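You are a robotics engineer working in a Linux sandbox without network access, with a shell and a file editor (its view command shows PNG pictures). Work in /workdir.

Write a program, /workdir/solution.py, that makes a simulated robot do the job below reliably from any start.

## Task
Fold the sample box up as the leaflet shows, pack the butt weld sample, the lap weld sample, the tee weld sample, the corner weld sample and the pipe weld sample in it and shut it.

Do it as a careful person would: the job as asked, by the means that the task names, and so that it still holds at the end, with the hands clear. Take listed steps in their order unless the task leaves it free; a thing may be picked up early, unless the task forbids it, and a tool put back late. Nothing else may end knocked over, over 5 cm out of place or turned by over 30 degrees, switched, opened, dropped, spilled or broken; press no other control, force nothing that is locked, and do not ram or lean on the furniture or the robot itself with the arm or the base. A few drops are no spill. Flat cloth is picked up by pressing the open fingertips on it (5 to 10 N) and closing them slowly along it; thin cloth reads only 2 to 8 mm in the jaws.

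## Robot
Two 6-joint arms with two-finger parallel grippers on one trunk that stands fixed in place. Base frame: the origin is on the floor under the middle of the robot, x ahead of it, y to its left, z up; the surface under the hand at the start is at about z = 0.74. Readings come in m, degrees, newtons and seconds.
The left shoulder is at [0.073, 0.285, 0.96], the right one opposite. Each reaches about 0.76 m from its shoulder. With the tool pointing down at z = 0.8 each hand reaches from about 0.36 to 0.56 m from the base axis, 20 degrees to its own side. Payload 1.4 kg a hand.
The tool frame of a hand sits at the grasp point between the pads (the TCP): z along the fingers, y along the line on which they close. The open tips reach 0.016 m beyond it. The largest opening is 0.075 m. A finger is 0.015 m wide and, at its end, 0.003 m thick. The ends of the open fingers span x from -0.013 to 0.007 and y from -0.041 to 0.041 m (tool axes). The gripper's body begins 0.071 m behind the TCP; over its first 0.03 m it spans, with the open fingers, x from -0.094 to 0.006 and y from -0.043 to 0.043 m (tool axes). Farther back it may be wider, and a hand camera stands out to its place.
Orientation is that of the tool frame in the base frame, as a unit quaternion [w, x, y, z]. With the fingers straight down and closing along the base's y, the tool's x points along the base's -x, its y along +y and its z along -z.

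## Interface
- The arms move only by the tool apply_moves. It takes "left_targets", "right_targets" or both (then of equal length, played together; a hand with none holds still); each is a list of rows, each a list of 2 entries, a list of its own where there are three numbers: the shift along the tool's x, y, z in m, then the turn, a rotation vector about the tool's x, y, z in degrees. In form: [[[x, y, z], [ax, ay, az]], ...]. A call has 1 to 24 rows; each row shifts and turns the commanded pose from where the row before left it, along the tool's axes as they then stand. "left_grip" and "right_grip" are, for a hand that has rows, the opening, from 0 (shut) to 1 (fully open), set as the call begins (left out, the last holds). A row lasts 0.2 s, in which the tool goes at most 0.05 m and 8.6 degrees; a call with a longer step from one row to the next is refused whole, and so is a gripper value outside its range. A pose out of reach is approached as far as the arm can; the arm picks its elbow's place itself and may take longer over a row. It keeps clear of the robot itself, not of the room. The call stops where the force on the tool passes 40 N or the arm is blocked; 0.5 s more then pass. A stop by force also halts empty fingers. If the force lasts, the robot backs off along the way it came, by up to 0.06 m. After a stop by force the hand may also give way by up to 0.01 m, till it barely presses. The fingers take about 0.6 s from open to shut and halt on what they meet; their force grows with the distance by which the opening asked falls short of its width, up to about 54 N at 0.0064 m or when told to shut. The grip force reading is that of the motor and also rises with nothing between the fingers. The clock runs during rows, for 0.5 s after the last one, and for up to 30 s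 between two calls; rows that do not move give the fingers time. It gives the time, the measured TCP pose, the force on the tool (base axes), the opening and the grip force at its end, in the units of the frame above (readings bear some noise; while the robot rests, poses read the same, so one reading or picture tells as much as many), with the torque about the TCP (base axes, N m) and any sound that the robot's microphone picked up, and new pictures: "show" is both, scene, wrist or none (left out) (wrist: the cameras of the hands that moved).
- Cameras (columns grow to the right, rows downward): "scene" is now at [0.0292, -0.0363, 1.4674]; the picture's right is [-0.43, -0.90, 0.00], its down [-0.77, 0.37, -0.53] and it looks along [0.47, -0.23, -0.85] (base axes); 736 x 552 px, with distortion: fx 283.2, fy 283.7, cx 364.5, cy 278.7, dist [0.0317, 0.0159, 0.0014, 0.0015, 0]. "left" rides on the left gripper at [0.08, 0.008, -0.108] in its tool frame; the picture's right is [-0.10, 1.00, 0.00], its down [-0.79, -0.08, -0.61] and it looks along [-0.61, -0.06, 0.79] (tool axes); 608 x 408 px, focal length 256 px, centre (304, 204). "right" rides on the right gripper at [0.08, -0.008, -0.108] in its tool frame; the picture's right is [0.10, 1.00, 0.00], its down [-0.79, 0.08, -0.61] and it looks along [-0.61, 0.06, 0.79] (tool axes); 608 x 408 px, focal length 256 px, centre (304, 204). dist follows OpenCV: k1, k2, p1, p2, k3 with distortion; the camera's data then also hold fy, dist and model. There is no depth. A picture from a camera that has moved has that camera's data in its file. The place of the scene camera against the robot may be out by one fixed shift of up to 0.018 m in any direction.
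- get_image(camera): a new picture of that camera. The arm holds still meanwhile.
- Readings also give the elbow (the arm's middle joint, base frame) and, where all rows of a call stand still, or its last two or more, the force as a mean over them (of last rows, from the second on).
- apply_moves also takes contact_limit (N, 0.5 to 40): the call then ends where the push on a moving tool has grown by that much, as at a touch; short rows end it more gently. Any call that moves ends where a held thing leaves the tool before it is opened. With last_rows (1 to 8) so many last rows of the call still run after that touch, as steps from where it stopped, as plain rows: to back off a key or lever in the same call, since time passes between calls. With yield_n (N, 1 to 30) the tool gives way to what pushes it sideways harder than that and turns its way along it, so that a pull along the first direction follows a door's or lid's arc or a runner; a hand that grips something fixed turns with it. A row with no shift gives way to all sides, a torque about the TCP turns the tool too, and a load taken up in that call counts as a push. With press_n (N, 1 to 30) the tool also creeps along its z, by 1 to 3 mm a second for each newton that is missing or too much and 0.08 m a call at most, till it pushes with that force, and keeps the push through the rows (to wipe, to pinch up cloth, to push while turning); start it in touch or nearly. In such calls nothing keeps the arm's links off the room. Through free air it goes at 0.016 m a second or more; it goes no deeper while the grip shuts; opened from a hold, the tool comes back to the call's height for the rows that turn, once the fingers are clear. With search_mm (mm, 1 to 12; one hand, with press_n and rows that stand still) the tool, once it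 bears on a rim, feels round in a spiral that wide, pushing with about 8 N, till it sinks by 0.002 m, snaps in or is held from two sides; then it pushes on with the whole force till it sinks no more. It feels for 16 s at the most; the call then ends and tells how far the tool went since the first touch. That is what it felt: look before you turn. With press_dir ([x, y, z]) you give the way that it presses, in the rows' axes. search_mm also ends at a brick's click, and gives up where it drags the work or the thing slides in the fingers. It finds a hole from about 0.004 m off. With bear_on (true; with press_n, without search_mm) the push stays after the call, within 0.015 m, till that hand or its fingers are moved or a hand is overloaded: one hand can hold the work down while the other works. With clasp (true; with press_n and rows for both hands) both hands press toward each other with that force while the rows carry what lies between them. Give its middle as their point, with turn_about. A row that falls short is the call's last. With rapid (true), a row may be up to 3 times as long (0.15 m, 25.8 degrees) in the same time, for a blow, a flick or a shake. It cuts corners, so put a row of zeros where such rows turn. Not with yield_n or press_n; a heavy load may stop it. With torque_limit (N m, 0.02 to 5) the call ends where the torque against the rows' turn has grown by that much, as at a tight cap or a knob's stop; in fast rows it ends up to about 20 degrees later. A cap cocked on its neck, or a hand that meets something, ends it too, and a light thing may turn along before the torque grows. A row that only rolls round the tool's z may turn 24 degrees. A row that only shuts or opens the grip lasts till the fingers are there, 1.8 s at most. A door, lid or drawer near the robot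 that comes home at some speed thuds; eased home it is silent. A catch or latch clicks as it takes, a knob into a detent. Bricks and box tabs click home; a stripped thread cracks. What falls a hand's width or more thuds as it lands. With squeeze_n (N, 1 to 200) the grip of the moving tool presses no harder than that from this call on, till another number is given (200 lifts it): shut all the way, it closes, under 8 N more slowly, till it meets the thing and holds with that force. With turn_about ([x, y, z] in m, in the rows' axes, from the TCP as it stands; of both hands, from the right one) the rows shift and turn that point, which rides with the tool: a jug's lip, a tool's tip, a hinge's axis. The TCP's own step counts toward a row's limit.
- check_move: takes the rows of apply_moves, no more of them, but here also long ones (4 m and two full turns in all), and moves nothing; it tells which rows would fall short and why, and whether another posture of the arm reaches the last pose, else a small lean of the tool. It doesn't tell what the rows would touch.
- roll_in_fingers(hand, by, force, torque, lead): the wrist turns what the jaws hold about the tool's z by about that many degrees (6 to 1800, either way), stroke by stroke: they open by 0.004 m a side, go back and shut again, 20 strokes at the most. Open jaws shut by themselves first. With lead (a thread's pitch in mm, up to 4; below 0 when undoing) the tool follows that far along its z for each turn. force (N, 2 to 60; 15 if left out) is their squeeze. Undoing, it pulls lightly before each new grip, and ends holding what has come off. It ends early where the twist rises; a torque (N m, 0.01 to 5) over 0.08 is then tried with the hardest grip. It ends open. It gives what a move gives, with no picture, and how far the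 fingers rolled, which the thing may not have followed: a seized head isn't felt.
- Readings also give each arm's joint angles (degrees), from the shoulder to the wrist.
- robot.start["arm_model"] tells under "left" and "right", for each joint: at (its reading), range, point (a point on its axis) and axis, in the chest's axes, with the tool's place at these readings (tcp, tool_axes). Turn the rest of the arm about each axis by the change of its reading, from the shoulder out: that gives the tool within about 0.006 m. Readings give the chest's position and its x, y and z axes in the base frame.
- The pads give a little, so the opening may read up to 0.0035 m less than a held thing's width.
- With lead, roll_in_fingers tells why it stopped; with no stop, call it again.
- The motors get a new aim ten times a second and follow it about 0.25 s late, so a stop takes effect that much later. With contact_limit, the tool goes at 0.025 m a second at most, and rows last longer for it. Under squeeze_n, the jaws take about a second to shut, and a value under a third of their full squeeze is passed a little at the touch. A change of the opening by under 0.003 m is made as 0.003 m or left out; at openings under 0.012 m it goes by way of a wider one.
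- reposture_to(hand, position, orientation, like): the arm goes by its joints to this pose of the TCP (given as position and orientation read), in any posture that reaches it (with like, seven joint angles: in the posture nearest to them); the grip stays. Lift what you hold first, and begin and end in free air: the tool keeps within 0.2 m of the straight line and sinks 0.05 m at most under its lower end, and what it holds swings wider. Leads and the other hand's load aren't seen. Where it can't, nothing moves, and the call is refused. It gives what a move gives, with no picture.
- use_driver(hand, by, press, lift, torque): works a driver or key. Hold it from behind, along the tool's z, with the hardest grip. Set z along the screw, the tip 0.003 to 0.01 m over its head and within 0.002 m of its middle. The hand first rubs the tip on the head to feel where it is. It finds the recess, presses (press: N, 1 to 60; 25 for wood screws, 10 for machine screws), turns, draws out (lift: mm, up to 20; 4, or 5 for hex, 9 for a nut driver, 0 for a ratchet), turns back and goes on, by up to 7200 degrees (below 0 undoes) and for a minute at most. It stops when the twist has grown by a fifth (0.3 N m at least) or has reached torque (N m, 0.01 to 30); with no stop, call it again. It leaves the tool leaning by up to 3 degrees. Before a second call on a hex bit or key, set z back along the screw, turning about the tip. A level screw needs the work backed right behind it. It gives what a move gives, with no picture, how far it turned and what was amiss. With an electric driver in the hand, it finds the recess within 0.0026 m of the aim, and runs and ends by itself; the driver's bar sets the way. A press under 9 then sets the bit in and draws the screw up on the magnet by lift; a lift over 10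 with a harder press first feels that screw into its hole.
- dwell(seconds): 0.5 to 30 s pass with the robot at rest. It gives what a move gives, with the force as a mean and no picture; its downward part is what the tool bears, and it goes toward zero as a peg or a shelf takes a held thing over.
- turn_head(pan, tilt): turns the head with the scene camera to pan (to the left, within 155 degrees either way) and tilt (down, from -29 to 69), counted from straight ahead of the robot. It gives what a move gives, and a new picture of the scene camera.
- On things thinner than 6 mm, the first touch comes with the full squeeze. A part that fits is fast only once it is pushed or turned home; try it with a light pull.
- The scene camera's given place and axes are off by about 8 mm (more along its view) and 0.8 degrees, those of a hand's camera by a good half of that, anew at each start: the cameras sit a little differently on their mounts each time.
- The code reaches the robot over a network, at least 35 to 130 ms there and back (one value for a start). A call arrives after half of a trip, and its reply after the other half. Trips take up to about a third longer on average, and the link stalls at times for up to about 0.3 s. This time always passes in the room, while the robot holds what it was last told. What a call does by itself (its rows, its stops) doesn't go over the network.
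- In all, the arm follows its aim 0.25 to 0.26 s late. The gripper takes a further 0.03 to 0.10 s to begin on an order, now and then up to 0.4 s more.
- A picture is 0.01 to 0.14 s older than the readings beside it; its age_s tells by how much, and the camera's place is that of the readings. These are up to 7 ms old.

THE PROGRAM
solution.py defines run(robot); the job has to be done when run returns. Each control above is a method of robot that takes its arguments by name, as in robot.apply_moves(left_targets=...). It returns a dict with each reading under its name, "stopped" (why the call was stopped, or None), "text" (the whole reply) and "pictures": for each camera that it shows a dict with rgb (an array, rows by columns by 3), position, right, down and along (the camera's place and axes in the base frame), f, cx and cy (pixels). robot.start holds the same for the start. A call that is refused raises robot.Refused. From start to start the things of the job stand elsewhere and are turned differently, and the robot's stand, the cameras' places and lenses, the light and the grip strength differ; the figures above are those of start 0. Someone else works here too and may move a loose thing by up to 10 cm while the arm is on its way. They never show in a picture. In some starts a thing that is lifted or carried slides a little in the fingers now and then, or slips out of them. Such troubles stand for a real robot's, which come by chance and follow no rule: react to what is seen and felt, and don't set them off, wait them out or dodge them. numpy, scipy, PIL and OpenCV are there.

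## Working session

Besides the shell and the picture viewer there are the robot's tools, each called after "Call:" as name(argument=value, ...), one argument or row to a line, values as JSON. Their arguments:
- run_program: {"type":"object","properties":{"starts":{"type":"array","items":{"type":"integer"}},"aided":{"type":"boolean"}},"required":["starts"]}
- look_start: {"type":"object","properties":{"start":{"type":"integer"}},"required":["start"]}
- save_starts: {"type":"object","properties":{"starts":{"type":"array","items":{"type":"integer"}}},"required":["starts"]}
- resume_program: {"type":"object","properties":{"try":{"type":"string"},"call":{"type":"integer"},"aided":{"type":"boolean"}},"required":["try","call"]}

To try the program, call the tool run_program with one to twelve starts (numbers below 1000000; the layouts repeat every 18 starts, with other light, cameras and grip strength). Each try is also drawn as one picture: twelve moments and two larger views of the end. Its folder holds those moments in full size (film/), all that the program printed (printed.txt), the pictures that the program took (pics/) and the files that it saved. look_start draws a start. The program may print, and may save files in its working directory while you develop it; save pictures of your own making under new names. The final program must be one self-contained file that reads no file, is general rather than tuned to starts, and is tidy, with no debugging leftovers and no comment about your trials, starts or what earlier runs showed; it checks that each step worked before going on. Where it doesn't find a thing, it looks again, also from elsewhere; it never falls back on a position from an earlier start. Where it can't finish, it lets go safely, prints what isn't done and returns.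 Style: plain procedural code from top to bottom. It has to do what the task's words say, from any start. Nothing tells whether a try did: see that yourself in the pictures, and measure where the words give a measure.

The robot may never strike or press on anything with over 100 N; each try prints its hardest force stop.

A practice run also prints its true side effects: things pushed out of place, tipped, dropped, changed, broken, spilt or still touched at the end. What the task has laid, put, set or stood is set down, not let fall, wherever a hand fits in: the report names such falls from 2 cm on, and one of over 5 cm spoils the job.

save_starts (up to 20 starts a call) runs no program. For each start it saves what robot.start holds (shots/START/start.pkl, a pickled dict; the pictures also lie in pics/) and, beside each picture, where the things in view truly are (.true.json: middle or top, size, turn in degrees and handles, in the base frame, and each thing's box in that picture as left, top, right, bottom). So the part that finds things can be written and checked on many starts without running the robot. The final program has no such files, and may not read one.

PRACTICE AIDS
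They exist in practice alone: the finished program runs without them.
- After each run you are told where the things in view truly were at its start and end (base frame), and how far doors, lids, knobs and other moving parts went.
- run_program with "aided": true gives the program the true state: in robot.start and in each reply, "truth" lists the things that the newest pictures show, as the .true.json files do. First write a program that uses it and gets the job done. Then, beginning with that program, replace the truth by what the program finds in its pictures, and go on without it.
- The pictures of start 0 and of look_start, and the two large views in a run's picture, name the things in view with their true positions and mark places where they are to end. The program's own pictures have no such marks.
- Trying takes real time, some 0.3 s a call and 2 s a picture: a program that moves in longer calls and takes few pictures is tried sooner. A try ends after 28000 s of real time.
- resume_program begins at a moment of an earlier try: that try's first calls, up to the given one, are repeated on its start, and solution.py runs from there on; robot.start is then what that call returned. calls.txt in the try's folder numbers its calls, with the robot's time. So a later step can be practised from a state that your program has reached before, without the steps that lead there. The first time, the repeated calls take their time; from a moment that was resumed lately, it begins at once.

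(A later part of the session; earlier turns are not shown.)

Call:
run_program(
  starts=[36,37,38,39,40,41,43,45,46,47,48,53],
  aided=true,
)

```text
start 36: the program ran to its end; ended at 1086 s after 444 calls; force stops 0; side effects: none; picture: runs/066_start36/film.png
truly, at the start (base frame, m): sample box middle [0.34, -0.038, 0.741], turned 155.0 degrees; butt weld sample middle [0.723, -0.484, 0.748], turned -42.0 degrees; sample box inside top [0.34, -0.04, 0.743], turned 155.0 degrees; lap weld sample middle [0.331, -0.57, 0.748], turned -30.0 degrees; tee weld sample middle [0.303, -0.447, 0.752], turned -143.0 degrees; corner weld sample middle [0.612, -0.419, 0.752], turned 144.0 degrees; pipe weld sample middle [0.527, -0.523, 0.762], turned -166.0 degrees; sample box right side middle [0.234, 0.012, 0.741], turned to -0.0 degrees (shut 90.0, open 0.0); sample box right back ear middle [0.191, -0.078, 0.741], turned to 0.0 degrees (shut 90.0, open 0.0); sample box right front ear middle [0.276, 0.102, 0.741], turned to -0.0 degrees (shut 90.0, open 0.0); sample box back wall middle [0.297, -0.129, 0.741], turned to -0.0 degrees (shut 90.0, open 0.0); sample box front wall middle [0.383, 0.053, 0.741], turned to -0.0 degrees (shut 90.0, open 0.0); sample box lid flap middle [0.218, -0.298, 0.741], turned to 0.0 degrees (shut 90.0, open 0.0); sample box wall top middle [0.396, 0.08, 0.741], turned to -0.0 degrees (shut 90.0, open 0.0); sample box inner wall middle [0.409, 0.106, 0.741], turned to -0.0 degrees (shut 90.0, open 0.0); sample box left lid wing middle [0.352, -0.265, 0.741], turned to 0.0 degrees (shut 90.0, open 0.0)
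truly, at the end (base frame, m): sample box middle [0.347, 0.13, 0.741], turned 178.0 degrees; sample box inside top [0.347, 0.128, 0.743], turned 178.0 degrees; sample box wall top middle [0.349, 0.201, 0.795], turned to 80.1 degrees (shut 90.0, open 0.0); sample box front wall middle [0.349, 0.204, 0.768], turned to 89.6 degrees (shut 90.0, open 0.0); sample box inner wall middle [0.349, 0.197, 0.77], turned to 99.0 degrees (shut 90.0, open 0.0); sample box lid flap middle [0.349, 0.192, 0.766], turned to 84.8 degrees (shut 90.0, open 0.0); stop pin middle [0.5, 0.34, 0.774], turned -90.0 degrees; stop pin middle [0.5, 0.396, 0.774], turned -90.0 degrees; stop pin middle [0.5, 0.284, 0.774], turned -90.0 degrees; sample box right side middle [0.255, 0.133, 0.768], turned to 89.8 degrees (shut 90.0, open 0.0); sample box right lid wing middle [0.259, 0.128, 0.771], turned to 88.1 degrees (shut 90.0, open 0.0); sample box lid middle [0.346, 0.123, 0.791], turned to 95.0 degrees (shut 90.0, open 0.0); heel pin middle [0.56, 0.34, 0.765], turned -90.0 degrees; sample box left lid wing middle [0.434, 0.122, 0.771], turned to 88.1 degrees (shut 90.0, open 0.0); sample box left side middle [0.438, 0.127, 0.768], turned to 89.8 degrees (shut 90.0, open 0.0); sample box right back ear middle [0.282, 0.061, 0.768], turned to 89.5 degrees (shut 90.0, open 0.0)
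truly, parts that move: sample box right side turns from 90 (shut) to 0 (open) degrees: -0 at the start, -0 to 136 on the way, 89.8 at the end; sample box right back ear turns from 90 (shut) to 0 (open) degrees: 0 at the start, -3 to 151.2 on the way, 89.5 at the end; sample box right front ear turns from 90 (shut) to 0 (open) degrees: -0 at the start, -3 to 145.4 on the way, 89.9 at the end; sample box back wall turns from 90 (shut) to 0 (open) degrees: -0 at the start, -2.8 to 90.5 on the way, 87.8 at the end; sample box front wall turns from 90 (shut) to 0 (open) degrees: -0 at the start, -0 to 90.6 on the way, 89.6 at the end; sample box lid flap turns from 90 (shut) to 0 (open) degrees: 0 at the start, -21.1 to 105.2 on the way, 84.8 at the end; sample box wall top turns from 90 (shut) to 0 (open) degrees: -0 at the start, -0.2 to 98.2 on the way, 80.1 at the end; sample box inner wall turns from 90 (shut) to 0 (open) degrees: -0 at the start, -0 to 115 on the way, 99 at the end
The box is folded, packed and shut.

start 37: the program ran to its end; ended at 552 s after 236 calls; force stops 0; side effects: none; picture: runs/066_start37/film.png
truly, at the start (base frame, m): sample box middle [0.29, 0.193, 0.741], turned 170.0 degrees; butt weld sample middle [0.601, -0.318, 0.754], turned -21.0 degrees; sample box inside top [0.29, 0.191, 0.743], turned 170.0 degrees; lap weld sample middle [0.341, -0.248, 0.748], turned 13.0 degrees; tee weld sample middle [0.567, -0.23, 0.762], turned 55.0 degrees; corner weld sample middle [0.27, -0.306, 0.752], turned 3.0 degrees; pipe weld sample middle [0.478, -0.154, 0.752], turned 86.0 degrees; sample box lid middle [0.256, 0.0, 0.741], turned to -0.0 degrees (shut 90.0, open 0.0); sample box back wall middle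 [0.273, 0.094, 0.741], turned to -0.0 degrees (shut 90.0, open 0.0); sample box left lid wing middle [0.361, -0.022, 0.741], turned to 0.0 degrees (shut 90.0, open 0.0); sample box left back ear middle [0.389, 0.074, 0.741], turned to 0.0 degrees (shut 90.0, open 0.0); sample box lid flap middle [0.24, -0.09, 0.741], turned to 0.0 degrees (shut 90.0, open 0.0); sample box left side middle [0.407, 0.172, 0.741], turned to -0.0 degrees (shut 90.0, open 0.0); sample box right side middle [0.174, 0.214, 0.741], turned to -0.0 degrees (shut 90.0, open 0.0); locking pin middle [0.488, 0.225, 0.769], turned 0.0 degrees; sample box front wall middle [0.308, 0.292, 0.741], turned to -0.0 degrees (shut 90.0, open 0.0)
truly, at the end (base frame, m): sample box middle [0.356, 0.141, 0.741], turned 180.0 degrees; butt weld sample middle [0.601, -0.318, 0.754], turned -21.0 degrees; sample box inside top [0.356, 0.139, 0.743], turned 180.0 degrees; lap weld sample middle [0.341, -0.248, 0.748], turned 13.0 degrees; tee weld sample middle [0.567, -0.23, 0.762], turned 55.0 degrees; corner weld sample middle [0.27, -0.306, 0.752], turned 3.0 degrees; pipe weld sample middle [0.488, -0.179, 0.752], turned 86.0 degrees; sample box inner wall middle [0.357, 0.301, 0.742], turned to 0.1 degrees (shut 90.0, open 0.0); sample box wall top middle [0.356, 0.272, 0.742], turned to -0.1 degrees (shut 90.0, open 0.0); sample box right front ear middle [0.238, 0.241, 0.742], turned to 0.9 degrees (shut 90.0, open 0.0); sample box front wall middle [0.356, 0.242, 0.742], turned to 0.0 degrees (shut 90.0, open 0.0); sample box left front ear middle [0.454, 0.241, 0.767], turned to -6.6 degrees (shut 90.0, open 0.0); sample box lid flap middle [0.356, -0.146, 0.742], turned to 0.1 degrees (shut 90.0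, open 0.0); sample box right side middle [0.238, 0.141, 0.742], turned to 0.1 degrees (shut 90.0, open 0.0); locking pin middle [0.488, 0.225, 0.769], turned 0.0 degrees; sample box left side middle [0.451, 0.141, 0.768], turned to 83.2 degrees (shut 90.0, open 0.0)
truly, parts that move: sample box lid turns from 90 (shut) to 0 (open) degrees: -0 at the start, -0 to -0 on the way, 0 at the end; sample box back wall turns from 90 (shut) to 0 (open) degrees: -0 at the start, -1.1 to 0.1 on the way, 0 at the end; sample box left lid wing turns from 90 (shut) to 0 (open) degrees: 0 at the start, 0 to 0.2 on the way, 0.2 at the end; sample box left back ear turns from 90 (shut) to 0 (open) degrees: 0 at the start, -19.9 to 0.2 on the way, -6.9 at the end; sample box lid flap turns from 90 (shut) to 0 (open) degrees: 0 at the start, 0 to 0.1 on the way, 0.1 at the end; sample box left side turns from 90 (shut) to 0 (open) degrees: -0 at the start, -0 to 145 on the way, 83.2 at the end; sample box right side turns from 90 (shut) to 0 (open) degrees: -0 at the start, -0 to 0.7 on the way, 0.1 at the end; sample box front wall turns from 90 (shut) to 0 (open) degrees: -0 at the start, -0 to 1 on the way, 0 at the end
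Not done: folding the box, packing the samples, shutting the box (0 samples are in).

start 38: the program ran to its end; ended at 1007 s after 384 calls; force stops 0; side effects: none; picture: runs/066_start38/film.png
truly, at the start (base frame, m): sample box middle [0.318, 0.052, 0.741], turned 169.0 degrees; butt weld sample middle [0.434, -0.423, 0.754], turned 55.0 degrees; sample box inside top [0.318, 0.05, 0.743], turned 169.0 degrees; lap weld sample middle [0.659, -0.429, 0.753], turned 142.0 degrees; tee weld sample middle [0.752, -0.475, 0.752], turned 72.0 degrees; corner weld sample middle [0.44, -0.549, 0.759], turned -133.0 degrees; pipe weld sample middle [0.389, -0.354, 0.752], turned -157.0 degrees; sample box back wall middle [0.3, -0.047, 0.741], turned to -0.0 degrees (shut 90.0, open 0.0); sample box right back ear middle [0.184, -0.024, 0.741], turned to 0.0 degrees (shut 90.0, open 0.0); sample box right side middle [0.202, 0.074, 0.741], turned to -0.0 degrees (shut 90.0, open 0.0); sample box lid middle [0.282, -0.141, 0.741], turned to -0.0 degrees (shut 90.0, open 0.0); sample box right lid wing middle [0.176, -0.124, 0.741], turned to 0.0 degrees (shut 90.0, open 0.0); sample box left back ear middle [0.416, -0.069, 0.741], turned to 0.0 degrees (shut 90.0, open 0.0); sample box left side middle [0.434, 0.03, 0.741], turned to -0.0 degrees (shut 90.0, open 0.0); sample box front wall middle [0.337, 0.151, 0.741], turned to -0.0 degrees (shut 90.0, open 0.0); sample box right front ear middle [0.221, 0.172, 0.741], turned to -0.0 degrees (shut 90.0, open 0.0)
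truly, at the end (base frame, m): sample box middle [0.339, 0.125, 0.741], turned -178.0 degrees; sample box inside top [0.339, 0.123, 0.743], turned -178.0 degrees; tee weld sample middle [0.338, 0.135, 0.755], turned 179.0 degrees; sample box wall top middle [0.337, 0.195, 0.795], turned to 81.2 degrees (shut 90.0, open 0.0); sample box front wall middle [0.337, 0.199, 0.768], turned to 89.6 degrees (shut 90.0, open 0.0); sample box inner wall middle [0.337, 0.192, 0.769], turned to 99.0 degrees (shut 90.0, open 0.0); sample box lid flap middle [0.337, 0.188, 0.766], turned to 83.5 degrees (shut 90.0, open 0.0); stop pin middle [0.5, 0.384, 0.774], turned -90.0 degrees; stop pin middle [0.5, 0.44, 0.774], turned -90.0 degrees; sample box lid middle [0.34, 0.117, 0.791], turned to 95.0 degrees (shut 90.0, open 0.0); sample box right side middle [0.248, 0.122, 0.768], turned to 89.8 degrees (shut 90.0, open 0.0); sample box right lid wing middle [0.252, 0.117, 0.771], turned to 88.1 degrees (shut 90.0, open 0.0); stop pin middle [0.5, 0.496, 0.774], turned -90.0 degrees; sample box left side middle [0.431, 0.128, 0.768], turned to 89.8 degrees (shut 90.0, open 0.0); sample box left lid wing middle [0.427, 0.123, 0.771], turned to 88.1 degrees (shut 90.0, open 0.0); heel pin middle [0.56, 0.44, 0.765], turned -90.0 degrees
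truly, parts that move: sample box back wall turns from 90 (shut) to 0 (open) degrees: -0 at the start, -2.2 to 90.5 on the way, 87.7 at the end; sample box right back ear turns from 90 (shut) to 0 (open) degrees: 0 at the start, -9 to 151.5 on the way, 89.5 at the end; sample box right side turns from 90 (shut) to 0 (open) degrees: -0 at the start, -0 to 140.5 on the way, 89.8 at the end; sample box lid turns from 90 (shut) to 0 (open) degrees: -0 at the start, -2 to 95 on the way, 95 at the end; sample box right lid wing turns from 90 (shut) to 0 (open) degrees: 0 at the start, 0 to 148.6 on the way, 88.1 at the end; sample box left back ear turns from 90 (shut) to 0 (open) degrees: 0 at the start, -23 to 142.1 on the way, 89.5 at the end; sample box left side turns from 90 (shut) to 0 (open) degrees: -0 at the start, -0 to 146.2 on the way, 89.8 at the end; sample box front wall turns from 90 (shut) to 0 (open) degrees: -0 at the start, -0 to 90.5 on the way, 89.6 at the end
The box is folded, packed and shut.

start 39: the program ran to its end; ended at 922 s after 374 calls; force stops 1, the hardest at 40 N; side effects: none; picture: runs/066_start39/film.png
truly, at the start (base frame, m): sample box middle [0.342, 0.131, 0.742], turned 178.0 degrees; butt weld sample middle [0.518, -0.151, 0.748], turned 117.0 degrees; sample box inside top [0.342, 0.129, 0.743], turned 178.0 degrees; lap weld sample middle [0.397, -0.377, 0.756], turned 46.0 degrees; tee weld sample middle [0.637, -0.296, 0.752], turned 101.0 degrees; corner weld sample middle [0.599, -0.375, 0.759], turned -27.0 degrees; pipe weld sample middle [0.439, -0.118, 0.755], turned -7.0 degrees; sample box right back ear middle [0.221, 0.035, 0.742], turned to 0.0 degrees (shut 90.0, open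 0.0); sample box back wall middle [0.338, 0.03, 0.742], turned to 0.0 degrees (shut 90.0, open 0.0); sample box right side middle [0.224, 0.135, 0.742], turned to -0.0 degrees (shut 90.0, open 0.0); sample box right lid wing middle [0.228, -0.065, 0.741], turned to 0.0 degrees (shut 90.0, open 0.0); sample box lid middle [0.335, -0.066, 0.741], turned to -0.0 degrees (shut 90.0, open 0.0); sample box lid flap middle [0.332, -0.156, 0.742], turned to 0.0 degrees (shut 90.0, open 0.0); sample box left back ear middle [0.456, 0.027, 0.742], turned to 0.0 degrees (shut 90.0, open 0.0); sample box right front ear middle [0.227, 0.235, 0.742], turned to -0.0 degrees (shut 90.0, open 0.0); sample box front wall middle [0.345, 0.231, 0.741], turned to 0.0 degrees (shut 90.0, open 0.0)
truly, at the end (base frame, m): sample box middle [0.347, 0.135, 0.741], turned 179.0 degrees; butt weld sample middle [0.292, 0.156, 0.751], turned 179.0 degrees; sample box inside top [0.347, 0.133, 0.743], turned 179.0 degrees; tee weld sample middle [0.343, 0.151, 0.755], turned 178.0 degrees; sample box wall top middle [0.348, 0.206, 0.795], turned to 80.0 degrees (shut 90.0, open 0.0); sample box front wall middle [0.348, 0.209, 0.768], turned to 89.6 degrees (shut 90.0, open 0.0); sample box inner wall middle [0.348, 0.202, 0.77], turned to 99.1 degrees (shut 90.0, open 0.0); sample box lid flap middle [0.348, 0.197, 0.766], turned to 84.8 degrees (shut 90.0, open 0.0); sample box right side middle [0.255, 0.137, 0.768], turned to 89.8 degrees (shut 90.0, open 0.0); sample box right lid wing middle [0.259, 0.132, 0.771], turned to 88.1 degrees (shut 90.0, open 0.0); sample box lid middle [0.346, 0.128, 0.791], turned to 95.0 degrees (shut 90.0, open 0.0); locking pin middle [0.488, 0.225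, 0.769], turned 0.0 degrees; sample box left lid wing middle [0.434, 0.128, 0.771], turned to 88.1 degrees (shut 90.0, open 0.0); sample box left side middle [0.438, 0.132, 0.768], turned to 89.8 degrees (shut 90.0, open 0.0); clamp nut middle [0.52, 0.532, 0.762], turned -90.0 degrees; sample box right back ear middle [0.283, 0.065, 0.768], turned to 89.5 degrees (shut 90.0, open 0.0)
truly, parts that move: sample box right back ear turns from 90 (shut) to 0 (open) degrees: 0 at the start, -10.6 to 151.9 on the way, 89.5 at the end; sample box back wall turns from 90 (shut) to 0 (open) degrees: 0 at the start, -2.3 to 90.5 on the way, 87.8 at the end; sample box right side turns from 90 (shut) to 0 (open) degrees: -0 at the start, -0 to 139.8 on the way, 89.8 at the end; sample box right lid wing turns from 90 (shut) to 0 (open) degrees: 0 at the start, 0 to 149.2 on the way, 88.1 at the end; sample box lid turns from 90 (shut) to 0 (open) degrees: -0 at the start, -1.3 to 95 on the way, 95 at the end; sample box lid flap turns from 90 (shut) to 0 (open) degrees: 0 at the start, -23.3 to 104.9 on the way, 84.8 at the end; sample box left back ear turns from 90 (shut) to 0 (open) degrees: 0 at the start, -21.2 to 145 on the way, 89.5 at the end; sample box right front ear turns from 90 (shut) to 0 (open) degrees: -0 at the start, -10.6 to 145 on the way, 89.6 at the end
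The box is folded, packed and shut.

start 40: the program ran to its end; ended at 944 s after 366 calls; force stops 0; side effects: none; picture: runs/066_start40/film.png
truly, at the start (base frame, m): sample box middle [0.278, 0.084, 0.741], turned 165.0 degrees; butt weld sample middle [0.446, -0.243, 0.748], turned -166.0 degrees; sample box inside top [0.277, 0.083, 0.743], turned 165.0 degrees; lap weld sample middle [0.616, -0.313, 0.748], turned 130.0 degrees; tee weld sample middle [0.288, -0.426, 0.752], turned 11.0 degrees; corner weld sample middle [0.341, -0.352, 0.752], turned 139.0 degrees; pipe weld sample middle [0.6, -0.49, 0.757], turned -57.0 degrees; sample box back wall middle [0.252, -0.013, 0.741], turned to -0.0 degrees (shut 90.0, open 0.0); sample box lid middle [0.228, -0.105, 0.741], turned to -0.0 degrees (shut 90.0, open 0.0); sample box left back ear middle [0.366, -0.042, 0.741], turned to 0.0 degrees (shut 90.0, open 0.0); sample box left lid wing middle [0.331, -0.136, 0.741], turned to 0.0 degrees (shut 90.0, open 0.0); sample box left side middle [0.392, 0.054, 0.741], turned to -0.0 degrees (shut 90.0, open 0.0); sample box lid flap middle [0.205, -0.193, 0.741], turned to 0.0 degrees (shut 90.0, open 0.0); sample box right side middle [0.163, 0.114, 0.741], turned to -0.0 degrees (shut 90.0, open 0.0); sample box front wall middle [0.303, 0.182, 0.741], turned to -0.0 degrees (shut 90.0, open 0.0); sample box left front ear middle [0.417, 0.151, 0.741], turned to -0.0 degrees (shut 90.0, open 0.0)
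truly, at the end (base frame, m): sample box middle [0.347, 0.135, 0.741], turned 178.0 degrees; sample box inside top [0.347, 0.133, 0.743], turned 178.0 degrees; lap weld sample middle [0.296, 0.154, 0.751], turned 177.0 degrees; sample box wall top middle [0.349, 0.206, 0.795], turned to 81.9 degrees (shut 90.0, open 0.0); sample box front wall middle [0.349, 0.209, 0.768], turned to 89.6 degrees (shut 90.0, open 0.0); sample box inner wall middle [0.349, 0.203, 0.769], turned to 98.5 degrees (shut 90.0, open 0.0); stop pin middle [0.45, 0.433, 0.774], turned -89.0 degrees; sample box lid flap middle [0.349, 0.198, 0.767], turned to 83.9 degrees (shut 90.0, open 0.0); stop pin middle [0.45, 0.49, 0.774], turned -90.0 degrees; sample box right side middle [0.256, 0.137, 0.768], turned to 89.7 degrees (shut 90.0, open 0.0); sample box right lid wing middle [0.259, 0.133, 0.772], turned to 88.1 degrees (shut 90.0, open 0.0); sample box lid middle [0.347, 0.128, 0.792], turned to 94.5 degrees (shut 90.0, open 0.0); clamp nut middle [0.52, 0.432, 0.762], turned -90.0 degrees; heel pin middle [0.51, 0.49, 0.765], turned -90.0 degrees; sample box left lid wing middle [0.435, 0.128, 0.772], turned to 88.1 degrees (shut 90.0, open 0.0); sample box left side middle [0.439, 0.132, 0.768], turned to 89.7 degrees (shut 90.0, open 0.0)
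truly, parts that move: sample box back wall turns from 90 (shut) to 0 (open) degrees: -0 at the start, -2.2 to 90.5 on the way, 87.7 at the end; sample box lid turns from 90 (shut) to 0 (open) degrees: -0 at the start, -1.2 to 94.5 on the way, 94.5 at the end; sample box left back ear turns from 90 (shut) to 0 (open) degrees: 0 at the start, -21.3 to 143.7 on the way, 89.6 at the end; sample box left lid wing turns from 90 (shut) to 0 (open) degrees: 0 at the start, 0 to 149.4 on the way, 88.1 at the end; sample box left side turns from 90 (shut) to 0 (open) degrees: -0 at the start, -0 to 145.6 on the way, 89.7 at the end; sample box lid flap turns from 90 (shut) to 0 (open) degrees: 0 at the start, -22.6 to 104.5 on the way, 83.9 at the end; sample box right side turns from 90 (shut) to 0 (open) degrees: -0 at the start, -0 to 141 on the way, 89.7 at the end; sample box front wall turns from 90 (shut) to 0 (open) degrees: -0 at the start, -0.2 to 90.6 on the way, 89.6 at the end
The box is folded, packed and shut.

start 41: the program ran to its end; ended at 1072 s after 444 calls; force stops 1, the hardest at 40 N; side effects: none; picture: runs/066_start41/film.png
truly, at the start (base frame, m): sample box middle [0.352, 0.164, 0.741], turned 179.0 degrees; butt weld sample middle [0.638, -0.233, 0.748], turned 99.0 degrees; sample box inside top [0.352, 0.162, 0.743], turned 179.0 degrees; lap weld sample middle [0.554, -0.157, 0.748], turned -141.0 degrees; tee weld sample middle [0.33, -0.225, 0.752], turned 53.0 degrees; corner weld sample middle [0.39, -0.376, 0.759], turned -164.0 degrees; pipe weld sample middle [0.68, -0.306, 0.752], turned 179.0 degrees; sample box right back ear middle [0.232, 0.066, 0.741], turned to 0.0 degrees (shut 90.0, open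 0.0); sample box back wall middle [0.35, 0.063, 0.741], turned to -0.0 degrees (shut 90.0, open 0.0); sample box right lid wing middle [0.242, -0.034, 0.741], turned to 0.0 degrees (shut 90.0, open 0.0); sample box right side middle [0.234, 0.166, 0.741], turned to -0.0 degrees (shut 90.0, open 0.0); sample box lid middle [0.349, -0.032, 0.741], turned to 0.0 degrees (shut 90.0, open 0.0); sample box lid flap middle [0.348, -0.123, 0.741], turned to 0.0 degrees (shut 90.0, open 0.0); sample box right front ear middle [0.235, 0.266, 0.741], turned to -0.0 degrees (shut 90.0, open 0.0); sample box left back ear middle [0.468, 0.062, 0.741], turned to 0.0 degrees (shut 90.0, open 0.0); sample box left lid wing middle [0.456, -0.037, 0.741], turned to 0.0 degrees (shut 90.0, open 0.0)
truly, at the end (base frame, m): sample box middle [0.352, 0.131, 0.741], turned 176.0 degrees; butt weld sample middle [0.298, 0.15, 0.751], turned 176.0 degrees; sample box inside top [0.352, 0.13, 0.743], turned 176.0 degrees; lap weld sample middle [0.394, 0.085, 0.751], turned -5.0 degrees; pipe weld sample middle [0.301, 0.101, 0.755], turned -94.0 degrees; sample box wall top middle [0.357, 0.202, 0.795], turned to 78.9 degrees (shut 90.0, open 0.0); sample box front wall middle [0.357, 0.205, 0.768], turned to 89.6 degrees (shut 90.0, open 0.0); sample box inner wall middle [0.356, 0.198, 0.77], turned to 100.2 degrees (shut 90.0, open 0.0); sample box lid flap middle [0.356, 0.194, 0.766], turned to 84.8 degrees (shut 90.0, open 0.0); sample box right side middle [0.261, 0.137, 0.768], turned to 89.8 degrees (shut 90.0, open 0.0); sample box right lid wing middle [0.264, 0.132, 0.771], turned to 88.1 degrees (shut 90.0, open 0.0); sample box lid middle [0.352, 0.124, 0.791], turned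 to 95.0 degrees (shut 90.0, open 0.0); locking pin middle [0.487, 0.225, 0.769], turned 6.0 degrees; sample box left lid wing middle [0.439, 0.121, 0.771], turned to 88.1 degrees (shut 90.0, open 0.0); sample box left side middle [0.443, 0.125, 0.768], turned to 89.8 degrees (shut 90.0, open 0.0); clamp nut middle [0.52, 0.532, 0.762], turned -90.0 degrees
truly, parts that move: sample box right back ear turns from 90 (shut) to 0 (open) degrees: 0 at the start, -10.3 to 151.6 on the way, 89.6 at the end; sample box back wall turns from 90 (shut) to 0 (open) degrees: -0 at the start, -1.7 to 90.5 on the way, 87.8 at the end; sample box right lid wing turns from 90 (shut) to 0 (open) degrees: 0 at the start, 0 to 148.8 on the way, 88.1 at the end; sample box right side turns from 90 (shut) to 0 (open) degrees: -0 at the start, -0 to 141.1 on the way, 89.8 at the end; sample box lid turns from 90 (shut) to 0 (open) degrees: 0 at the start, -1.1 to 95 on the way, 95 at the end; sample box lid flap turns from 90 (shut) to 0 (open) degrees: 0 at the start, -14.1 to 104.6 on the way, 84.8 at the end; sample box right front ear turns from 90 (shut) to 0 (open) degrees: -0 at the start, -10.1 to 145 on the way, 89.6 at the end; sample box left back ear turns from 90 (shut) to 0 (open) degrees: 0 at the start, -20.7 to 138 on the way, 89.5 at the end
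The box is folded, packed and shut.

start 43: the program ran to its end; ended at 1061 s after 422 calls; force stops 1, the hardest at 40 N; side effects: none; picture: runs/066_start43/film.png
truly, at the start (base frame, m): sample box middle [0.303, 0.183, 0.741], turned -168.0 degrees; butt weld sample middle [0.345, -0.37, 0.748], turned -83.0 degrees; sample box inside top [0.303, 0.182, 0.743], turned -168.0 degrees; lap weld sample middle [0.507, -0.355, 0.758], turned 0.0 degrees; tee weld sample middle [0.548, -0.153, 0.752], turned -82.0 degrees; corner weld sample middle [0.468, -0.18, 0.752], turned -24.0 degrees; pipe weld sample middle [0.685, -0.207, 0.752], turned -168.0 degrees; sample box back wall middle [0.324, 0.085, 0.741], turned to -0.0 degrees (shut 90.0, open 0.0); sample box lid flap middle [0.362, -0.098, 0.741], turned to 0.0 degrees (shut 90.0, open 0.0); sample box right back ear middle [0.208, 0.061, 0.741], turned to 0.0 degrees (shut 90.0, open 0.0); sample box right lid wing middle [0.239, -0.034, 0.741], turned to 0.0 degrees (shut 90.0, open 0.0); sample box lid middle [0.343, -0.009, 0.741], turned to 0.0 degrees (shut 90.0, open 0.0); sample box right side middle [0.187, 0.159, 0.741], turned to 0.0 degrees (shut 90.0, open 0.0); sample box left back ear middle [0.439, 0.11, 0.741], turned to 0.0 degrees (shut 90.0, open 0.0); sample box left lid wing middle [0.449, 0.01, 0.741], turned to 0.0 degrees (shut 90.0, open 0.0); sample box left side middle [0.418, 0.208, 0.741], turned to -0.0 degrees (shut 90.0, open 0.0)
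truly, at the end (base frame, m): sample box middle [0.343, 0.114, 0.741], turned 177.0 degrees; sample box inside top [0.343, 0.113, 0.743], turned 177.0 degrees; tee weld sample middle [0.384, 0.069, 0.755], turned -92.0 degrees; pipe weld sample middle [0.339, 0.098, 0.755], turned -91.0 degrees; sample box wall top middle [0.347, 0.185, 0.795], turned to 80.9 degrees (shut 90.0, open 0.0); sample box front wall middle [0.348, 0.188, 0.768], turned to 89.5 degrees (shut 90.0, open 0.0); sample box inner wall middle [0.347, 0.181, 0.769], turned to 98.2 degrees (shut 90.0, open 0.0); sample box lid flap middle [0.347, 0.177, 0.766], turned to 84.8 degrees (shut 90.0, open 0.0); locking pin middle [0.489, 0.225, 0.769], turned 1.0 degrees; sample box right side middle [0.252, 0.119, 0.768], turned to 89.8 degrees (shut 90.0, open 0.0); sample box lid middle [0.343, 0.107, 0.791], turned to 95.0 degrees (shut 90.0, open 0.0); sample box right lid wing middle [0.256, 0.114, 0.771], turned to 88.1 degrees (shut 90.0, open 0.0); sample box left side middle [0.435, 0.109, 0.768], turned to 89.8 degrees (shut 90.0, open 0.0); sample box left lid wing middle [0.431, 0.105, 0.771], turned to 88.1 degrees (shut 90.0, open 0.0); clamp nut middle [0.52, 0.532, 0.762], turned -90.0 degrees; sample box right back ear middle [0.277, 0.047, 0.768], turned to 89.5 degrees (shut 90.0, open 0.0)
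truly, parts that move: sample box back wall turns from 90 (shut) to 0 (open) degrees: -0 at the start, -2.3 to 90.5 on the way, 87.7 at the end; sample box lid flap turns from 90 (shut) to 0 (open) degrees: 0 at the start, -18.7 to 103.1 on the way, 84.8 at the end; sample box right back ear turns from 90 (shut) to 0 (open) degrees: 0 at the start, -9.1 to 151.6 on the way, 89.5 at the end; sample box right lid wing turns from 90 (shut) to 0 (open) degrees: 0 at the start, 0 to 148 on the way, 88.1 at the end; sample box lid turns from 90 (shut) to 0 (open) degrees: 0 at the start, -2.1 to 95 on the way, 95 at the end; sample box right side turns from 90 (shut) to 0 (open) degrees: 0 at the start, 0 to 140.5 on the way, 89.8 at the end; sample box left back ear turns from 90 (shut) to 0 (open) degrees: 0 at the start, -21.3 to 144.6 on the way, 89.5 at the end; sample box left lid wing turns from 90 (shut) to 0 (open) degrees: 0 at the start, 0 to 149.5 on the way, 88.1 at the end
The box is folded, packed and shut.

start 45: the program ran to its end; ended at 905 s after 369 calls; force stops 1, the hardest at 40 N; side effects: none; picture: runs/066_start45/film.png
truly, at the start (base frame, m): sample box middle [0.332, 0.153, 0.741], turned 178.0 degrees; butt weld sample middle [0.486, -0.196, 0.754], turned 4.0 degrees; sample box inside top [0.331, 0.151, 0.743], turned 178.0 degrees; lap weld sample middle [0.457, -0.309, 0.758], turned 74.0 degrees; tee weld sample middle [0.312, -0.214, 0.752], turned -38.0 degrees; corner weld sample middle [0.583, -0.265, 0.762], turned -3.0 degrees; pipe weld sample middle [0.293, -0.288, 0.752], turned 67.0 degrees; sample box lid flap middle [0.319, -0.134, 0.741], turned to 0.0 degrees (shut 90.0, open 0.0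); sample box back wall middle [0.327, 0.052, 0.741], turned to -0.0 degrees (shut 90.0, open 0.0); sample box right back ear middle [0.209, 0.058, 0.741], turned to 0.0 degrees (shut 90.0, open 0.0); sample box right lid wing middle [0.216, -0.042, 0.741], turned to 0.0 degrees (shut 90.0, open 0.0); sample box lid middle [0.323, -0.043, 0.741], turned to 0.0 degrees (shut 90.0, open 0.0); sample box right side middle [0.214, 0.158, 0.741], turned to -0.0 degrees (shut 90.0, open 0.0); sample box left back ear middle [0.445, 0.048, 0.741], turned to 0.0 degrees (shut 90.0, open 0.0); sample box left lid wing middle [0.43, -0.051, 0.741], turned to 0.0 degrees (shut 90.0, open 0.0); sample box left side middle [0.45, 0.147, 0.741], turned to -0.0 degrees (shut 90.0, open 0.0)
truly, at the end (base frame, m): sample box middle [0.334, 0.133, 0.741], turned 178.0 degrees; butt weld sample middle [0.334, 0.135, 0.751], turned -2.0 degrees; sample box inside top [0.334, 0.131, 0.743], turned 178.0 degrees; corner weld sample middle [0.387, 0.151, 0.755], turned 88.0 degrees; sample box wall top middle [0.336, 0.204, 0.795], turned to 80.4 degrees (shut 90.0, open 0.0); sample box front wall middle [0.336, 0.207, 0.768], turned to 89.5 degrees (shut 90.0, open 0.0); sample box inner wall middle [0.336, 0.2, 0.77], turned to 98.7 degrees (shut 90.0, open 0.0); sample box right side middle [0.242, 0.136, 0.768], turned to 89.8 degrees (shut 90.0, open 0.0); sample box lid middle [0.333, 0.126, 0.791], turned to 95.0 degrees (shut 90.0, open 0.0); sample box right lid wing middle [0.246, 0.131, 0.771], turned to 88.1 degrees (shut 90.0, open 0.0); locking pin middle [0.487, 0.224, 0.769], turned 6.0 degrees; sample box left lid wing middle [0.421, 0.125, 0.771], turned to 88.1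 degrees (shut 90.0, open 0.0); sample box left side middle [0.425, 0.13, 0.768], turned to 89.8 degrees (shut 90.0, open 0.0); sample box right back ear middle [0.269, 0.064, 0.768], turned to 89.5 degrees (shut 90.0, open 0.0); clamp nut middle [0.52, 0.532, 0.762], turned -90.0 degrees; sample box back wall middle [0.331, 0.058, 0.768], turned to 87.8 degrees (shut 90.0, open 0.0)
truly, parts that move: sample box lid flap turns from 90 (shut) to 0 (open) degrees: 0 at the start, -19.6 to 107.9 on the way, 84.8 at the end; sample box back wall turns from 90 (shut) to 0 (open) degrees: -0 at the start, -1.5 to 90.5 on the way, 87.8 at the end; sample box right back ear turns from 90 (shut) to 0 (open) degrees: 0 at the start, -11.5 to 151.9 on the way, 89.5 at the end; sample box right lid wing turns from 90 (shut) to 0 (open) degrees: 0 at the start, 0 to 149.4 on the way, 88.1 at the end; sample box lid turns from 90 (shut) to 0 (open) degrees: 0 at the start, -1.7 to 95 on the way, 95 at the end; sample box right side turns from 90 (shut) to 0 (open) degrees: -0 at the start, -0 to 140.2 on the way, 89.8 at the end; sample box left back ear turns from 90 (shut) to 0 (open) degrees: 0 at the start, -23.3 to 142.6 on the way, 89.5 at the end; sample box left lid wing turns from 90 (shut) to 0 (open) degrees: 0 at the start, 0 to 150.3 on the way, 88.1 at the end
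The box is folded, packed and shut.

start 46: the program ran to its end; ended at 923 s after 372 calls; force stops 0; side effects: none; picture: runs/066_start46/film.png
truly, at the start (base frame, m): sample box middle [0.32, -0.027, 0.741], turned 173.0 degrees; butt weld sample middle [0.618, -0.306, 0.748], turned -95.0 degrees; sample box inside top [0.32, -0.029, 0.743], turned 173.0 degrees; lap weld sample middle [0.496, -0.292, 0.748], turned 45.0 degrees; tee weld sample middle [0.462, -0.428, 0.762], turned 9.0 degrees; corner weld sample middle [0.564, -0.422, 0.762], turned 59.0 degrees; pipe weld sample middle [0.441, -0.493, 0.757], turned 63.0 degrees; sample box right side middle [0.203, -0.013, 0.741], turned to -0.0 degrees (shut 90.0, open 0.0); sample box back wall middle [0.308, -0.127, 0.741], turned to -0.0 degrees (shut 90.0, open 0.0); sample box right back ear middle [0.191, -0.113, 0.741], turned to 0.0 degrees (shut 90.0, open 0.0); sample box front wall middle [0.332, 0.073, 0.741], turned to -0.0 degrees (shut 90.0, open 0.0); sample box right front ear middle [0.215, 0.086, 0.741], turned to -0.0 degrees (shut 90.0, open 0.0); sample box lid flap middle [0.286, -0.313, 0.741], turned to 0.0 degrees (shut 90.0, open 0.0); sample box wall top middle [0.336, 0.102, 0.741], turned to -0.0 degrees (shut 90.0, open 0.0); sample box left side middle [0.438, -0.041, 0.741], turned to -0.0 degrees (shut 90.0, open 0.0); sample box inner wall middle [0.339, 0.132, 0.741], turned to -0.0 degrees (shut 90.0, open 0.0)
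truly, at the end (base frame, m): sample box middle [0.346, 0.126, 0.741], turned 177.0 degrees; butt weld sample middle [0.395, 0.141, 0.751], turned -3.0 degrees; sample box inside top [0.346, 0.125, 0.743], turned 177.0 degrees; sample box wall top middle [0.349, 0.197, 0.795], turned to 83.7 degrees (shut 90.0, open 0.0); sample box right front ear middle [0.287, 0.2, 0.768], turned to 89.6 degrees (shut 90.0, open 0.0); sample box front wall middle [0.349, 0.2, 0.768], turned to 89.6 degrees (shut 90.0, open 0.0); sample box inner wall middle [0.349, 0.194, 0.769], turned to 96.7 degrees (shut 90.0, open 0.0); sample box lid flap middle [0.349, 0.189, 0.767], turned to 83.8 degrees (shut 90.0, open 0.0); stop pin middle [0.5, 0.384, 0.774], turned -90.0 degrees; stop pin middle [0.5, 0.44, 0.774], turned -90.0 degrees; sample box right side middle [0.254, 0.131, 0.768], turned to 89.7 degrees (shut 90.0, open 0.0); sample box right lid wing middle [0.258, 0.126, 0.771], turned to 88.1 degrees (shut 90.0, open 0.0); sample box lid middle [0.345, 0.119, 0.792], turned to 94.6 degrees (shut 90.0, open 0.0); stop pin middle [0.5, 0.496, 0.774], turned -90.0 degrees; sample box left lid wing middle [0.433, 0.117, 0.771], turned to 88.1 degrees (shut 90.0, open 0.0); sample box left side middle [0.437, 0.122, 0.768], turned to 89.7 degrees (shut 90.0, open 0.0)
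truly, parts that move: sample box right side turns from 90 (shut) to 0 (open) degrees: -0 at the start, -0 to 140.8 on the way, 89.7 at the end; sample box back wall turns from 90 (shut) to 0 (open) degrees: -0 at the start, -2.9 to 90.5 on the way, 87.7 at the end; sample box right back ear turns from 90 (shut) to 0 (open) degrees: 0 at the start, -9.7 to 151.6 on the way, 89.6 at the end; sample box front wall turns from 90 (shut) to 0 (open) degrees: -0 at the start, -0.3 to 90.5 on the way, 89.6 at the end; sample box right front ear turns from 90 (shut) to 0 (open) degrees: -0 at the start, -9.5 to 145.1 on the way, 89.6 at the end; sample box lid flap turns from 90 (shut) to 0 (open) degrees: 0 at the start, -20.2 to 104.1 on the way, 83.8 at the end; sample box wall top turns from 90 (shut) to 0 (open) degrees: -0 at the start, -0.1 to 97.7 on the way, 83.7 at the end; sample box left side turns from 90 (shut) to 0 (open) degrees: -0 at the start, -0 to 144.4 on the way, 89.7 at the end
The box is folded, packed and shut.

start 47: the program ran to its end; ended at 1007 s after 399 calls; force stops 1, the hardest at 40 N; side effects: none; picture: runs/066_start47/film.png
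truly, at the start (base frame, m): sample box middle [0.315, 0.141, 0.741], turned 173.0 degrees; butt weld sample middle [0.413, -0.181, 0.748], turned -80.0 degrees; sample box inside top [0.314, 0.139, 0.743], turned 173.0 degrees; lap weld sample middle [0.283, -0.184, 0.75], turned -91.0 degrees; tee weld sample middle [0.33, -0.298, 0.752], turned -5.0 degrees; corner weld sample middle [0.647, -0.231, 0.752], turned 99.0 degrees; pipe weld sample middle [0.66, -0.317, 0.752], turned 169.0 degrees; sample box back wall middle [0.303, 0.041, 0.741], turned to -0.0 degrees (shut 90.0, open 0.0); sample box left back ear middle [0.42, 0.028, 0.741], turned to 0.0 degrees (shut 90.0, open 0.0); sample box left side middle [0.432, 0.127, 0.741], turned to 0.0 degrees (shut 90.0, open 0.0); sample box lid middle [0.292, -0.054, 0.742], turned to 0.0 degrees (shut 90.0, open 0.0); sample box right back ear middle [0.186, 0.055, 0.741], turned to 0.0 degrees (shut 90.0, open 0.0); sample box right side middle [0.197, 0.154, 0.742], turned to -0.0 degrees (shut 90.0, open 0.0); sample box lid flap middle [0.281, -0.145, 0.742], turned to -0.1 degrees (shut 90.0, open 0.0); sample box front wall middle [0.326, 0.241, 0.741], turned to -0.0 degrees (shut 90.0, open 0.0); sample box left lid wing middle [0.398, -0.07, 0.742], turned to 0.0 degrees (shut 90.0, open 0.0)
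truly, at the end (base frame, m): sample box middle [0.339, 0.129, 0.741], turned 174.0 degrees; sample box inside top [0.339, 0.127, 0.743], turned 174.0 degrees; corner weld sample middle [0.341, 0.152, 0.755], turned 173.0 degrees; pipe weld sample middle [0.383, 0.091, 0.755], turned -107.0 degrees; sample box wall top middle [0.346, 0.2, 0.795], turned to 82.1 degrees (shut 90.0, open 0.0); sample box front wall middle [0.346, 0.203, 0.768], turned to 89.5 degrees (shut 90.0, open 0.0); sample box inner wall middle [0.346, 0.196, 0.769], turned to 97.0 degrees (shut 90.0, open 0.0); sample box lid flap middle [0.345, 0.191, 0.766], turned to 84.8 degrees (shut 90.0, open 0.0); sample box right side middle [0.248, 0.138, 0.768], turned to 89.8 degrees (shut 90.0, open 0.0); sample box right lid wing middle [0.251, 0.133, 0.771], turned to 88.1 degrees (shut 90.0, open 0.0); sample box lid middle [0.338, 0.122, 0.791], turned to 95.0 degrees (shut 90.0, open 0.0); locking pin middle [0.489, 0.225, 0.769], turned 0.0 degrees; sample box left lid wing middle [0.426, 0.116, 0.771], turned to 88.1 degrees (shut 90.0, open 0.0); sample box left side middle [0.43, 0.12, 0.768], turned to 89.8 degrees (shut 90.0, open 0.0); sample box right back ear middle [0.27, 0.064, 0.768], turned to 89.5 degrees (shut 90.0, open 0.0); clamp nut middle [0.52, 0.532, 0.762], turned -90.0 degrees
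truly, parts that move: sample box back wall turns from 90 (shut) to 0 (open) degrees: -0 at the start, -1.6 to 90.5 on the way, 87.8 at the end; sample box left back ear turns from 90 (shut) to 0 (open) degrees: 0 at the start, -22.2 to 143.9 on the way, 89.5 at the end; sample box left side turns from 90 (shut) to 0 (open) degrees: 0 at the start, 0 to 145.9 on the way, 89.8 at the end; sample box lid turns from 90 (shut) to 0 (open) degrees: 0 at the start, -1.2 to 95 on the way, 95 at the end; sample box right back ear turns from 90 (shut) to 0 (open) degrees: 0 at the start, -11.4 to 151.6 on the way, 89.5 at the end; sample box right side turns from 90 (shut) to 0 (open) degrees: -0 at the start, -0 to 140.2 on the way, 89.8 at the end; sample box lid flap turns from 90 (shut) to 0 (open) degrees: -0.1 at the start, -12.2 to 112.4 on the way, 84.8 at the end; sample box front wall turns from 90 (shut) to 0 (open) degrees: -0 at the start, -0.3 to 90.5 on the way, 89.5 at the end
The box is folded, packed and shut.

start 48: the program ran to its end; ended at 762 s after 308 calls; force stops 4, the hardest at 53 N; side effects: none; picture: runs/066_start48/film.png
truly, at the start (base frame, m): sample box middle [0.331, 0.124, 0.741], turned 179.0 degrees; butt weld sample middle [0.455, -0.154, 0.748], turned 76.0 degrees; sample box inside top [0.331, 0.122, 0.743], turned 179.0 degrees; lap weld sample middle [0.621, -0.252, 0.748], turned 47.0 degrees; tee weld sample middle [0.526, -0.311, 0.762], turned -101.0 degrees; corner weld sample middle [0.342, -0.204, 0.754], turned -65.0 degrees; pipe weld sample middle [0.495, -0.408, 0.758], turned 102.0 degrees; sample box right back ear middle [0.211, 0.027, 0.741], turned to 0.0 degrees (shut 90.0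, open 0.0); sample box back wall middle [0.329, 0.023, 0.741], turned to -0.0 degrees (shut 90.0, open 0.0); sample box lid flap middle [0.324, -0.163, 0.742], turned to -0.1 degrees (shut 90.0, open 0.0); sample box right side middle [0.213, 0.127, 0.741], turned to -0.0 degrees (shut 90.0, open 0.0); sample box right lid wing middle [0.219, -0.073, 0.742], turned to 0.0 degrees (shut 90.0, open 0.0); sample box lid middle [0.326, -0.073, 0.742], turned to 0.0 degrees (shut 90.0, open 0.0); sample box right front ear middle [0.216, 0.227, 0.741], turned to -0.0 degrees (shut 90.0, open 0.0); sample box left back ear middle [0.447, 0.021, 0.741], turned to 0.0 degrees (shut 90.0, open 0.0); sample box front wall middle [0.334, 0.224, 0.741], turned to 0.0 degrees (shut 90.0, open 0.0)
truly, at the end (base frame, m): sample box middle [0.342, 0.134, 0.741], turned 172.0 degrees; butt weld sample middle [0.505, -0.17, 0.748], turned 109.0 degrees; sample box inside top [0.342, 0.132, 0.743], turned 172.0 degrees; lap weld sample middle [0.621, -0.252, 0.748], turned 47.0 degrees; tee weld sample middle [0.526, -0.311, 0.762], turned -101.0 degrees; corner weld sample middle [0.308, -0.254, 0.752], turned 14.0 degrees; pipe weld sample middle [0.495, -0.408, 0.758], turned 102.0 degrees; sample box lid flap middle [0.303, -0.144, 0.795], turned to 0.7 degrees (shut 90.0, open 0.0); sample box wall top middle [0.352, 0.204, 0.795], turned to 76.9 degrees (shut 90.0, open 0.0); sample box front wall middle [0.352, 0.207, 0.768], turned to 89.6 degrees (shut 90.0, open 0.0); sample box inner wall middle [0.351, 0.2, 0.77], turned to 102.2 degrees (shut 90.0, open 0.0); sample box right side middle [0.252, 0.146, 0.768], turned to 91.4 degrees (shut 90.0, open 0.0); sample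 box left front ear middle [0.414, 0.195, 0.769], turned to 89.9 degrees (shut 90.0, open 0.0); locking pin middle [0.488, 0.225, 0.769], turned 0.0 degrees; sample box lid middle [0.315, -0.057, 0.773], turned to -2.2 degrees (shut 90.0, open 0.0); sample box right lid wing middle [0.209, -0.045, 0.774], turned to 1.4 degrees (shut 90.0, open 0.0)
truly, parts that move: sample box right back ear turns from 90 (shut) to 0 (open) degrees: 0 at the start, -13.5 to 151.6 on the way, 87.3 at the end; sample box back wall turns from 90 (shut) to 0 (open) degrees: -0 at the start, -1.5 to 47.9 on the way, 16.1 at the end; sample box lid flap turns from 90 (shut) to 0 (open) degrees: -0.1 at the start, -0.1 to 0.9 on the way, 0.7 at the end; sample box right side turns from 90 (shut) to 0 (open) degrees: -0 at the start, -0 to 141.2 on the way, 91.4 at the end; sample box right lid wing turns from 90 (shut) to 0 (open) degrees: 0 at the start, 0 to 1.7 on the way, 1.4 at the end; sample box lid turns from 90 (shut) to 0 (open) degrees: 0 at the start, -2.2 to 1.2 on the way, -2.2 at the end; sample box right front ear turns from 90 (shut) to 0 (open) degrees: -0 at the start, -13.5 to 144.8 on the way, 89.6 at the end; sample box left back ear turns from 90 (shut) to 0 (open) degrees: 0 at the start, -20.2 to 135.8 on the way, 78.7 at the end
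Not done: folding the box, packing the samples, shutting the box (0 samples are in).

start 53: the program ran to its end; ended at 1014 s after 408 calls; force stops 0; side effects: none; picture: runs/066_start53/film.png
truly, at the start (base frame, m): sample box middle [0.338, 0.202, 0.741], turned 167.0 degrees; butt weld sample middle [0.454, -0.405, 0.756], turned 49.0 degrees; sample box inside top [0.338, 0.201, 0.743], turned 167.0 degrees; lap weld sample middle [0.462, -0.203, 0.756], turned -128.0 degrees; tee weld sample middle [0.732, -0.305, 0.752], turned -158.0 degrees; corner weld sample middle [0.332, -0.208, 0.752], turned 18.0 degrees; pipe weld sample middle [0.633, -0.204, 0.752], turned 93.0 degrees; sample box lid middle [0.295, 0.011, 0.741], turned to 0.0 degrees (shut 90.0, open 0.0); sample box back wall middle [0.316, 0.104, 0.741], turned to -0.0 degrees (shut 90.0, open 0.0); sample box right lid wing middle [0.19, 0.031, 0.741], turned to 0.0 degrees (shut 90.0, open 0.0); sample box lid flap middle [0.275, -0.078, 0.741], turned to 0.0 degrees (shut 90.0, open 0.0); sample box right back ear middle [0.201, 0.13, 0.741], turned to 0.0 degrees (shut 90.0, open 0.0); sample box left lid wing middle [0.399, -0.016, 0.741], turned to 0.0 degrees (shut 90.0, open 0.0); sample box left back ear middle [0.431, 0.079, 0.741], turned to 0.0 degrees (shut 90.0, open 0.0); sample box right side middle [0.223, 0.228, 0.741], turned to -0.0 degrees (shut 90.0, open 0.0); sample box left side middle [0.453, 0.176, 0.741], turned to -0.0 degrees (shut 90.0, open 0.0)
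truly, at the end (base frame, m): sample box middle [0.339, 0.132, 0.741], turned 178.0 degrees; sample box inside top [0.339, 0.13, 0.743], turned 178.0 degrees; tee weld sample middle [0.387, 0.087, 0.755], turned -92.0 degrees; pipe weld sample middle [0.395, 0.144, 0.755], turned 169.0 degrees; sample box wall top middle [0.342, 0.203, 0.795], turned to 80.2 degrees (shut 90.0, open 0.0); sample box front wall middle [0.342, 0.206, 0.768], turned to 89.6 degrees (shut 90.0, open 0.0); sample box inner wall middle [0.342, 0.199, 0.77], turned to 98.9 degrees (shut 90.0, open 0.0); sample box lid flap middle [0.342, 0.194, 0.766], turned to 84.8 degrees (shut 90.0, open 0.0); sample box right side middle [0.248, 0.135, 0.768], turned to 90.0 degrees (shut 90.0, open 0.0); sample box lid middle [0.339, 0.125, 0.791], turned to 95.0 degrees (shut 90.0, open 0.0); sample box right lid wing middle [0.252, 0.13, 0.771], turned to 88.1 degrees (shut 90.0, open 0.0); locking pin middle [0.488, 0.225, 0.769], turned 0.0 degrees; sample box left lid wing middle [0.427, 0.124, 0.771], turned to 88.1 degrees (shut 90.0, open 0.0); sample box left side middle [0.431, 0.128, 0.768], turned to 89.8 degrees (shut 90.0, open 0.0); sample box right back ear middle [0.275, 0.063, 0.768], turned to 89.5 degrees (shut 90.0, open 0.0); clamp nut middle [0.52, 0.532, 0.762], turned -90.0 degrees
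truly, parts that move: sample box lid turns from 90 (shut) to 0 (open) degrees: 0 at the start, -1.2 to 95 on the way, 95 at the end; sample box back wall turns from 90 (shut) to 0 (open) degrees: -0 at the start, -2.9 to 90.5 on the way, 87.7 at the end; sample box right lid wing turns from 90 (shut) to 0 (open) degrees: 0 at the start, 0 to 149.2 on the way, 88.1 at the end; sample box lid flap turns from 90 (shut) to 0 (open) degrees: 0 at the start, -19.4 to 104.8 on the way, 84.8 at the end; sample box right back ear turns from 90 (shut) to 0 (open) degrees: 0 at the start, -10 to 151.5 on the way, 89.5 at the end; sample box left lid wing turns from 90 (shut) to 0 (open) degrees: 0 at the start, 0 to 149.2 on the way, 88.1 at the end; sample box left back ear turns from 90 (shut) to 0 (open) degrees: 0 at the start, -20.5 to 139.6 on the way, 89.5 at the end; sample box right side turns from 90 (shut) to 0 (open) degrees: -0 at the start, -0 to 140.9 on the way, 90 at the end
The box is folded, packed and shut.
```

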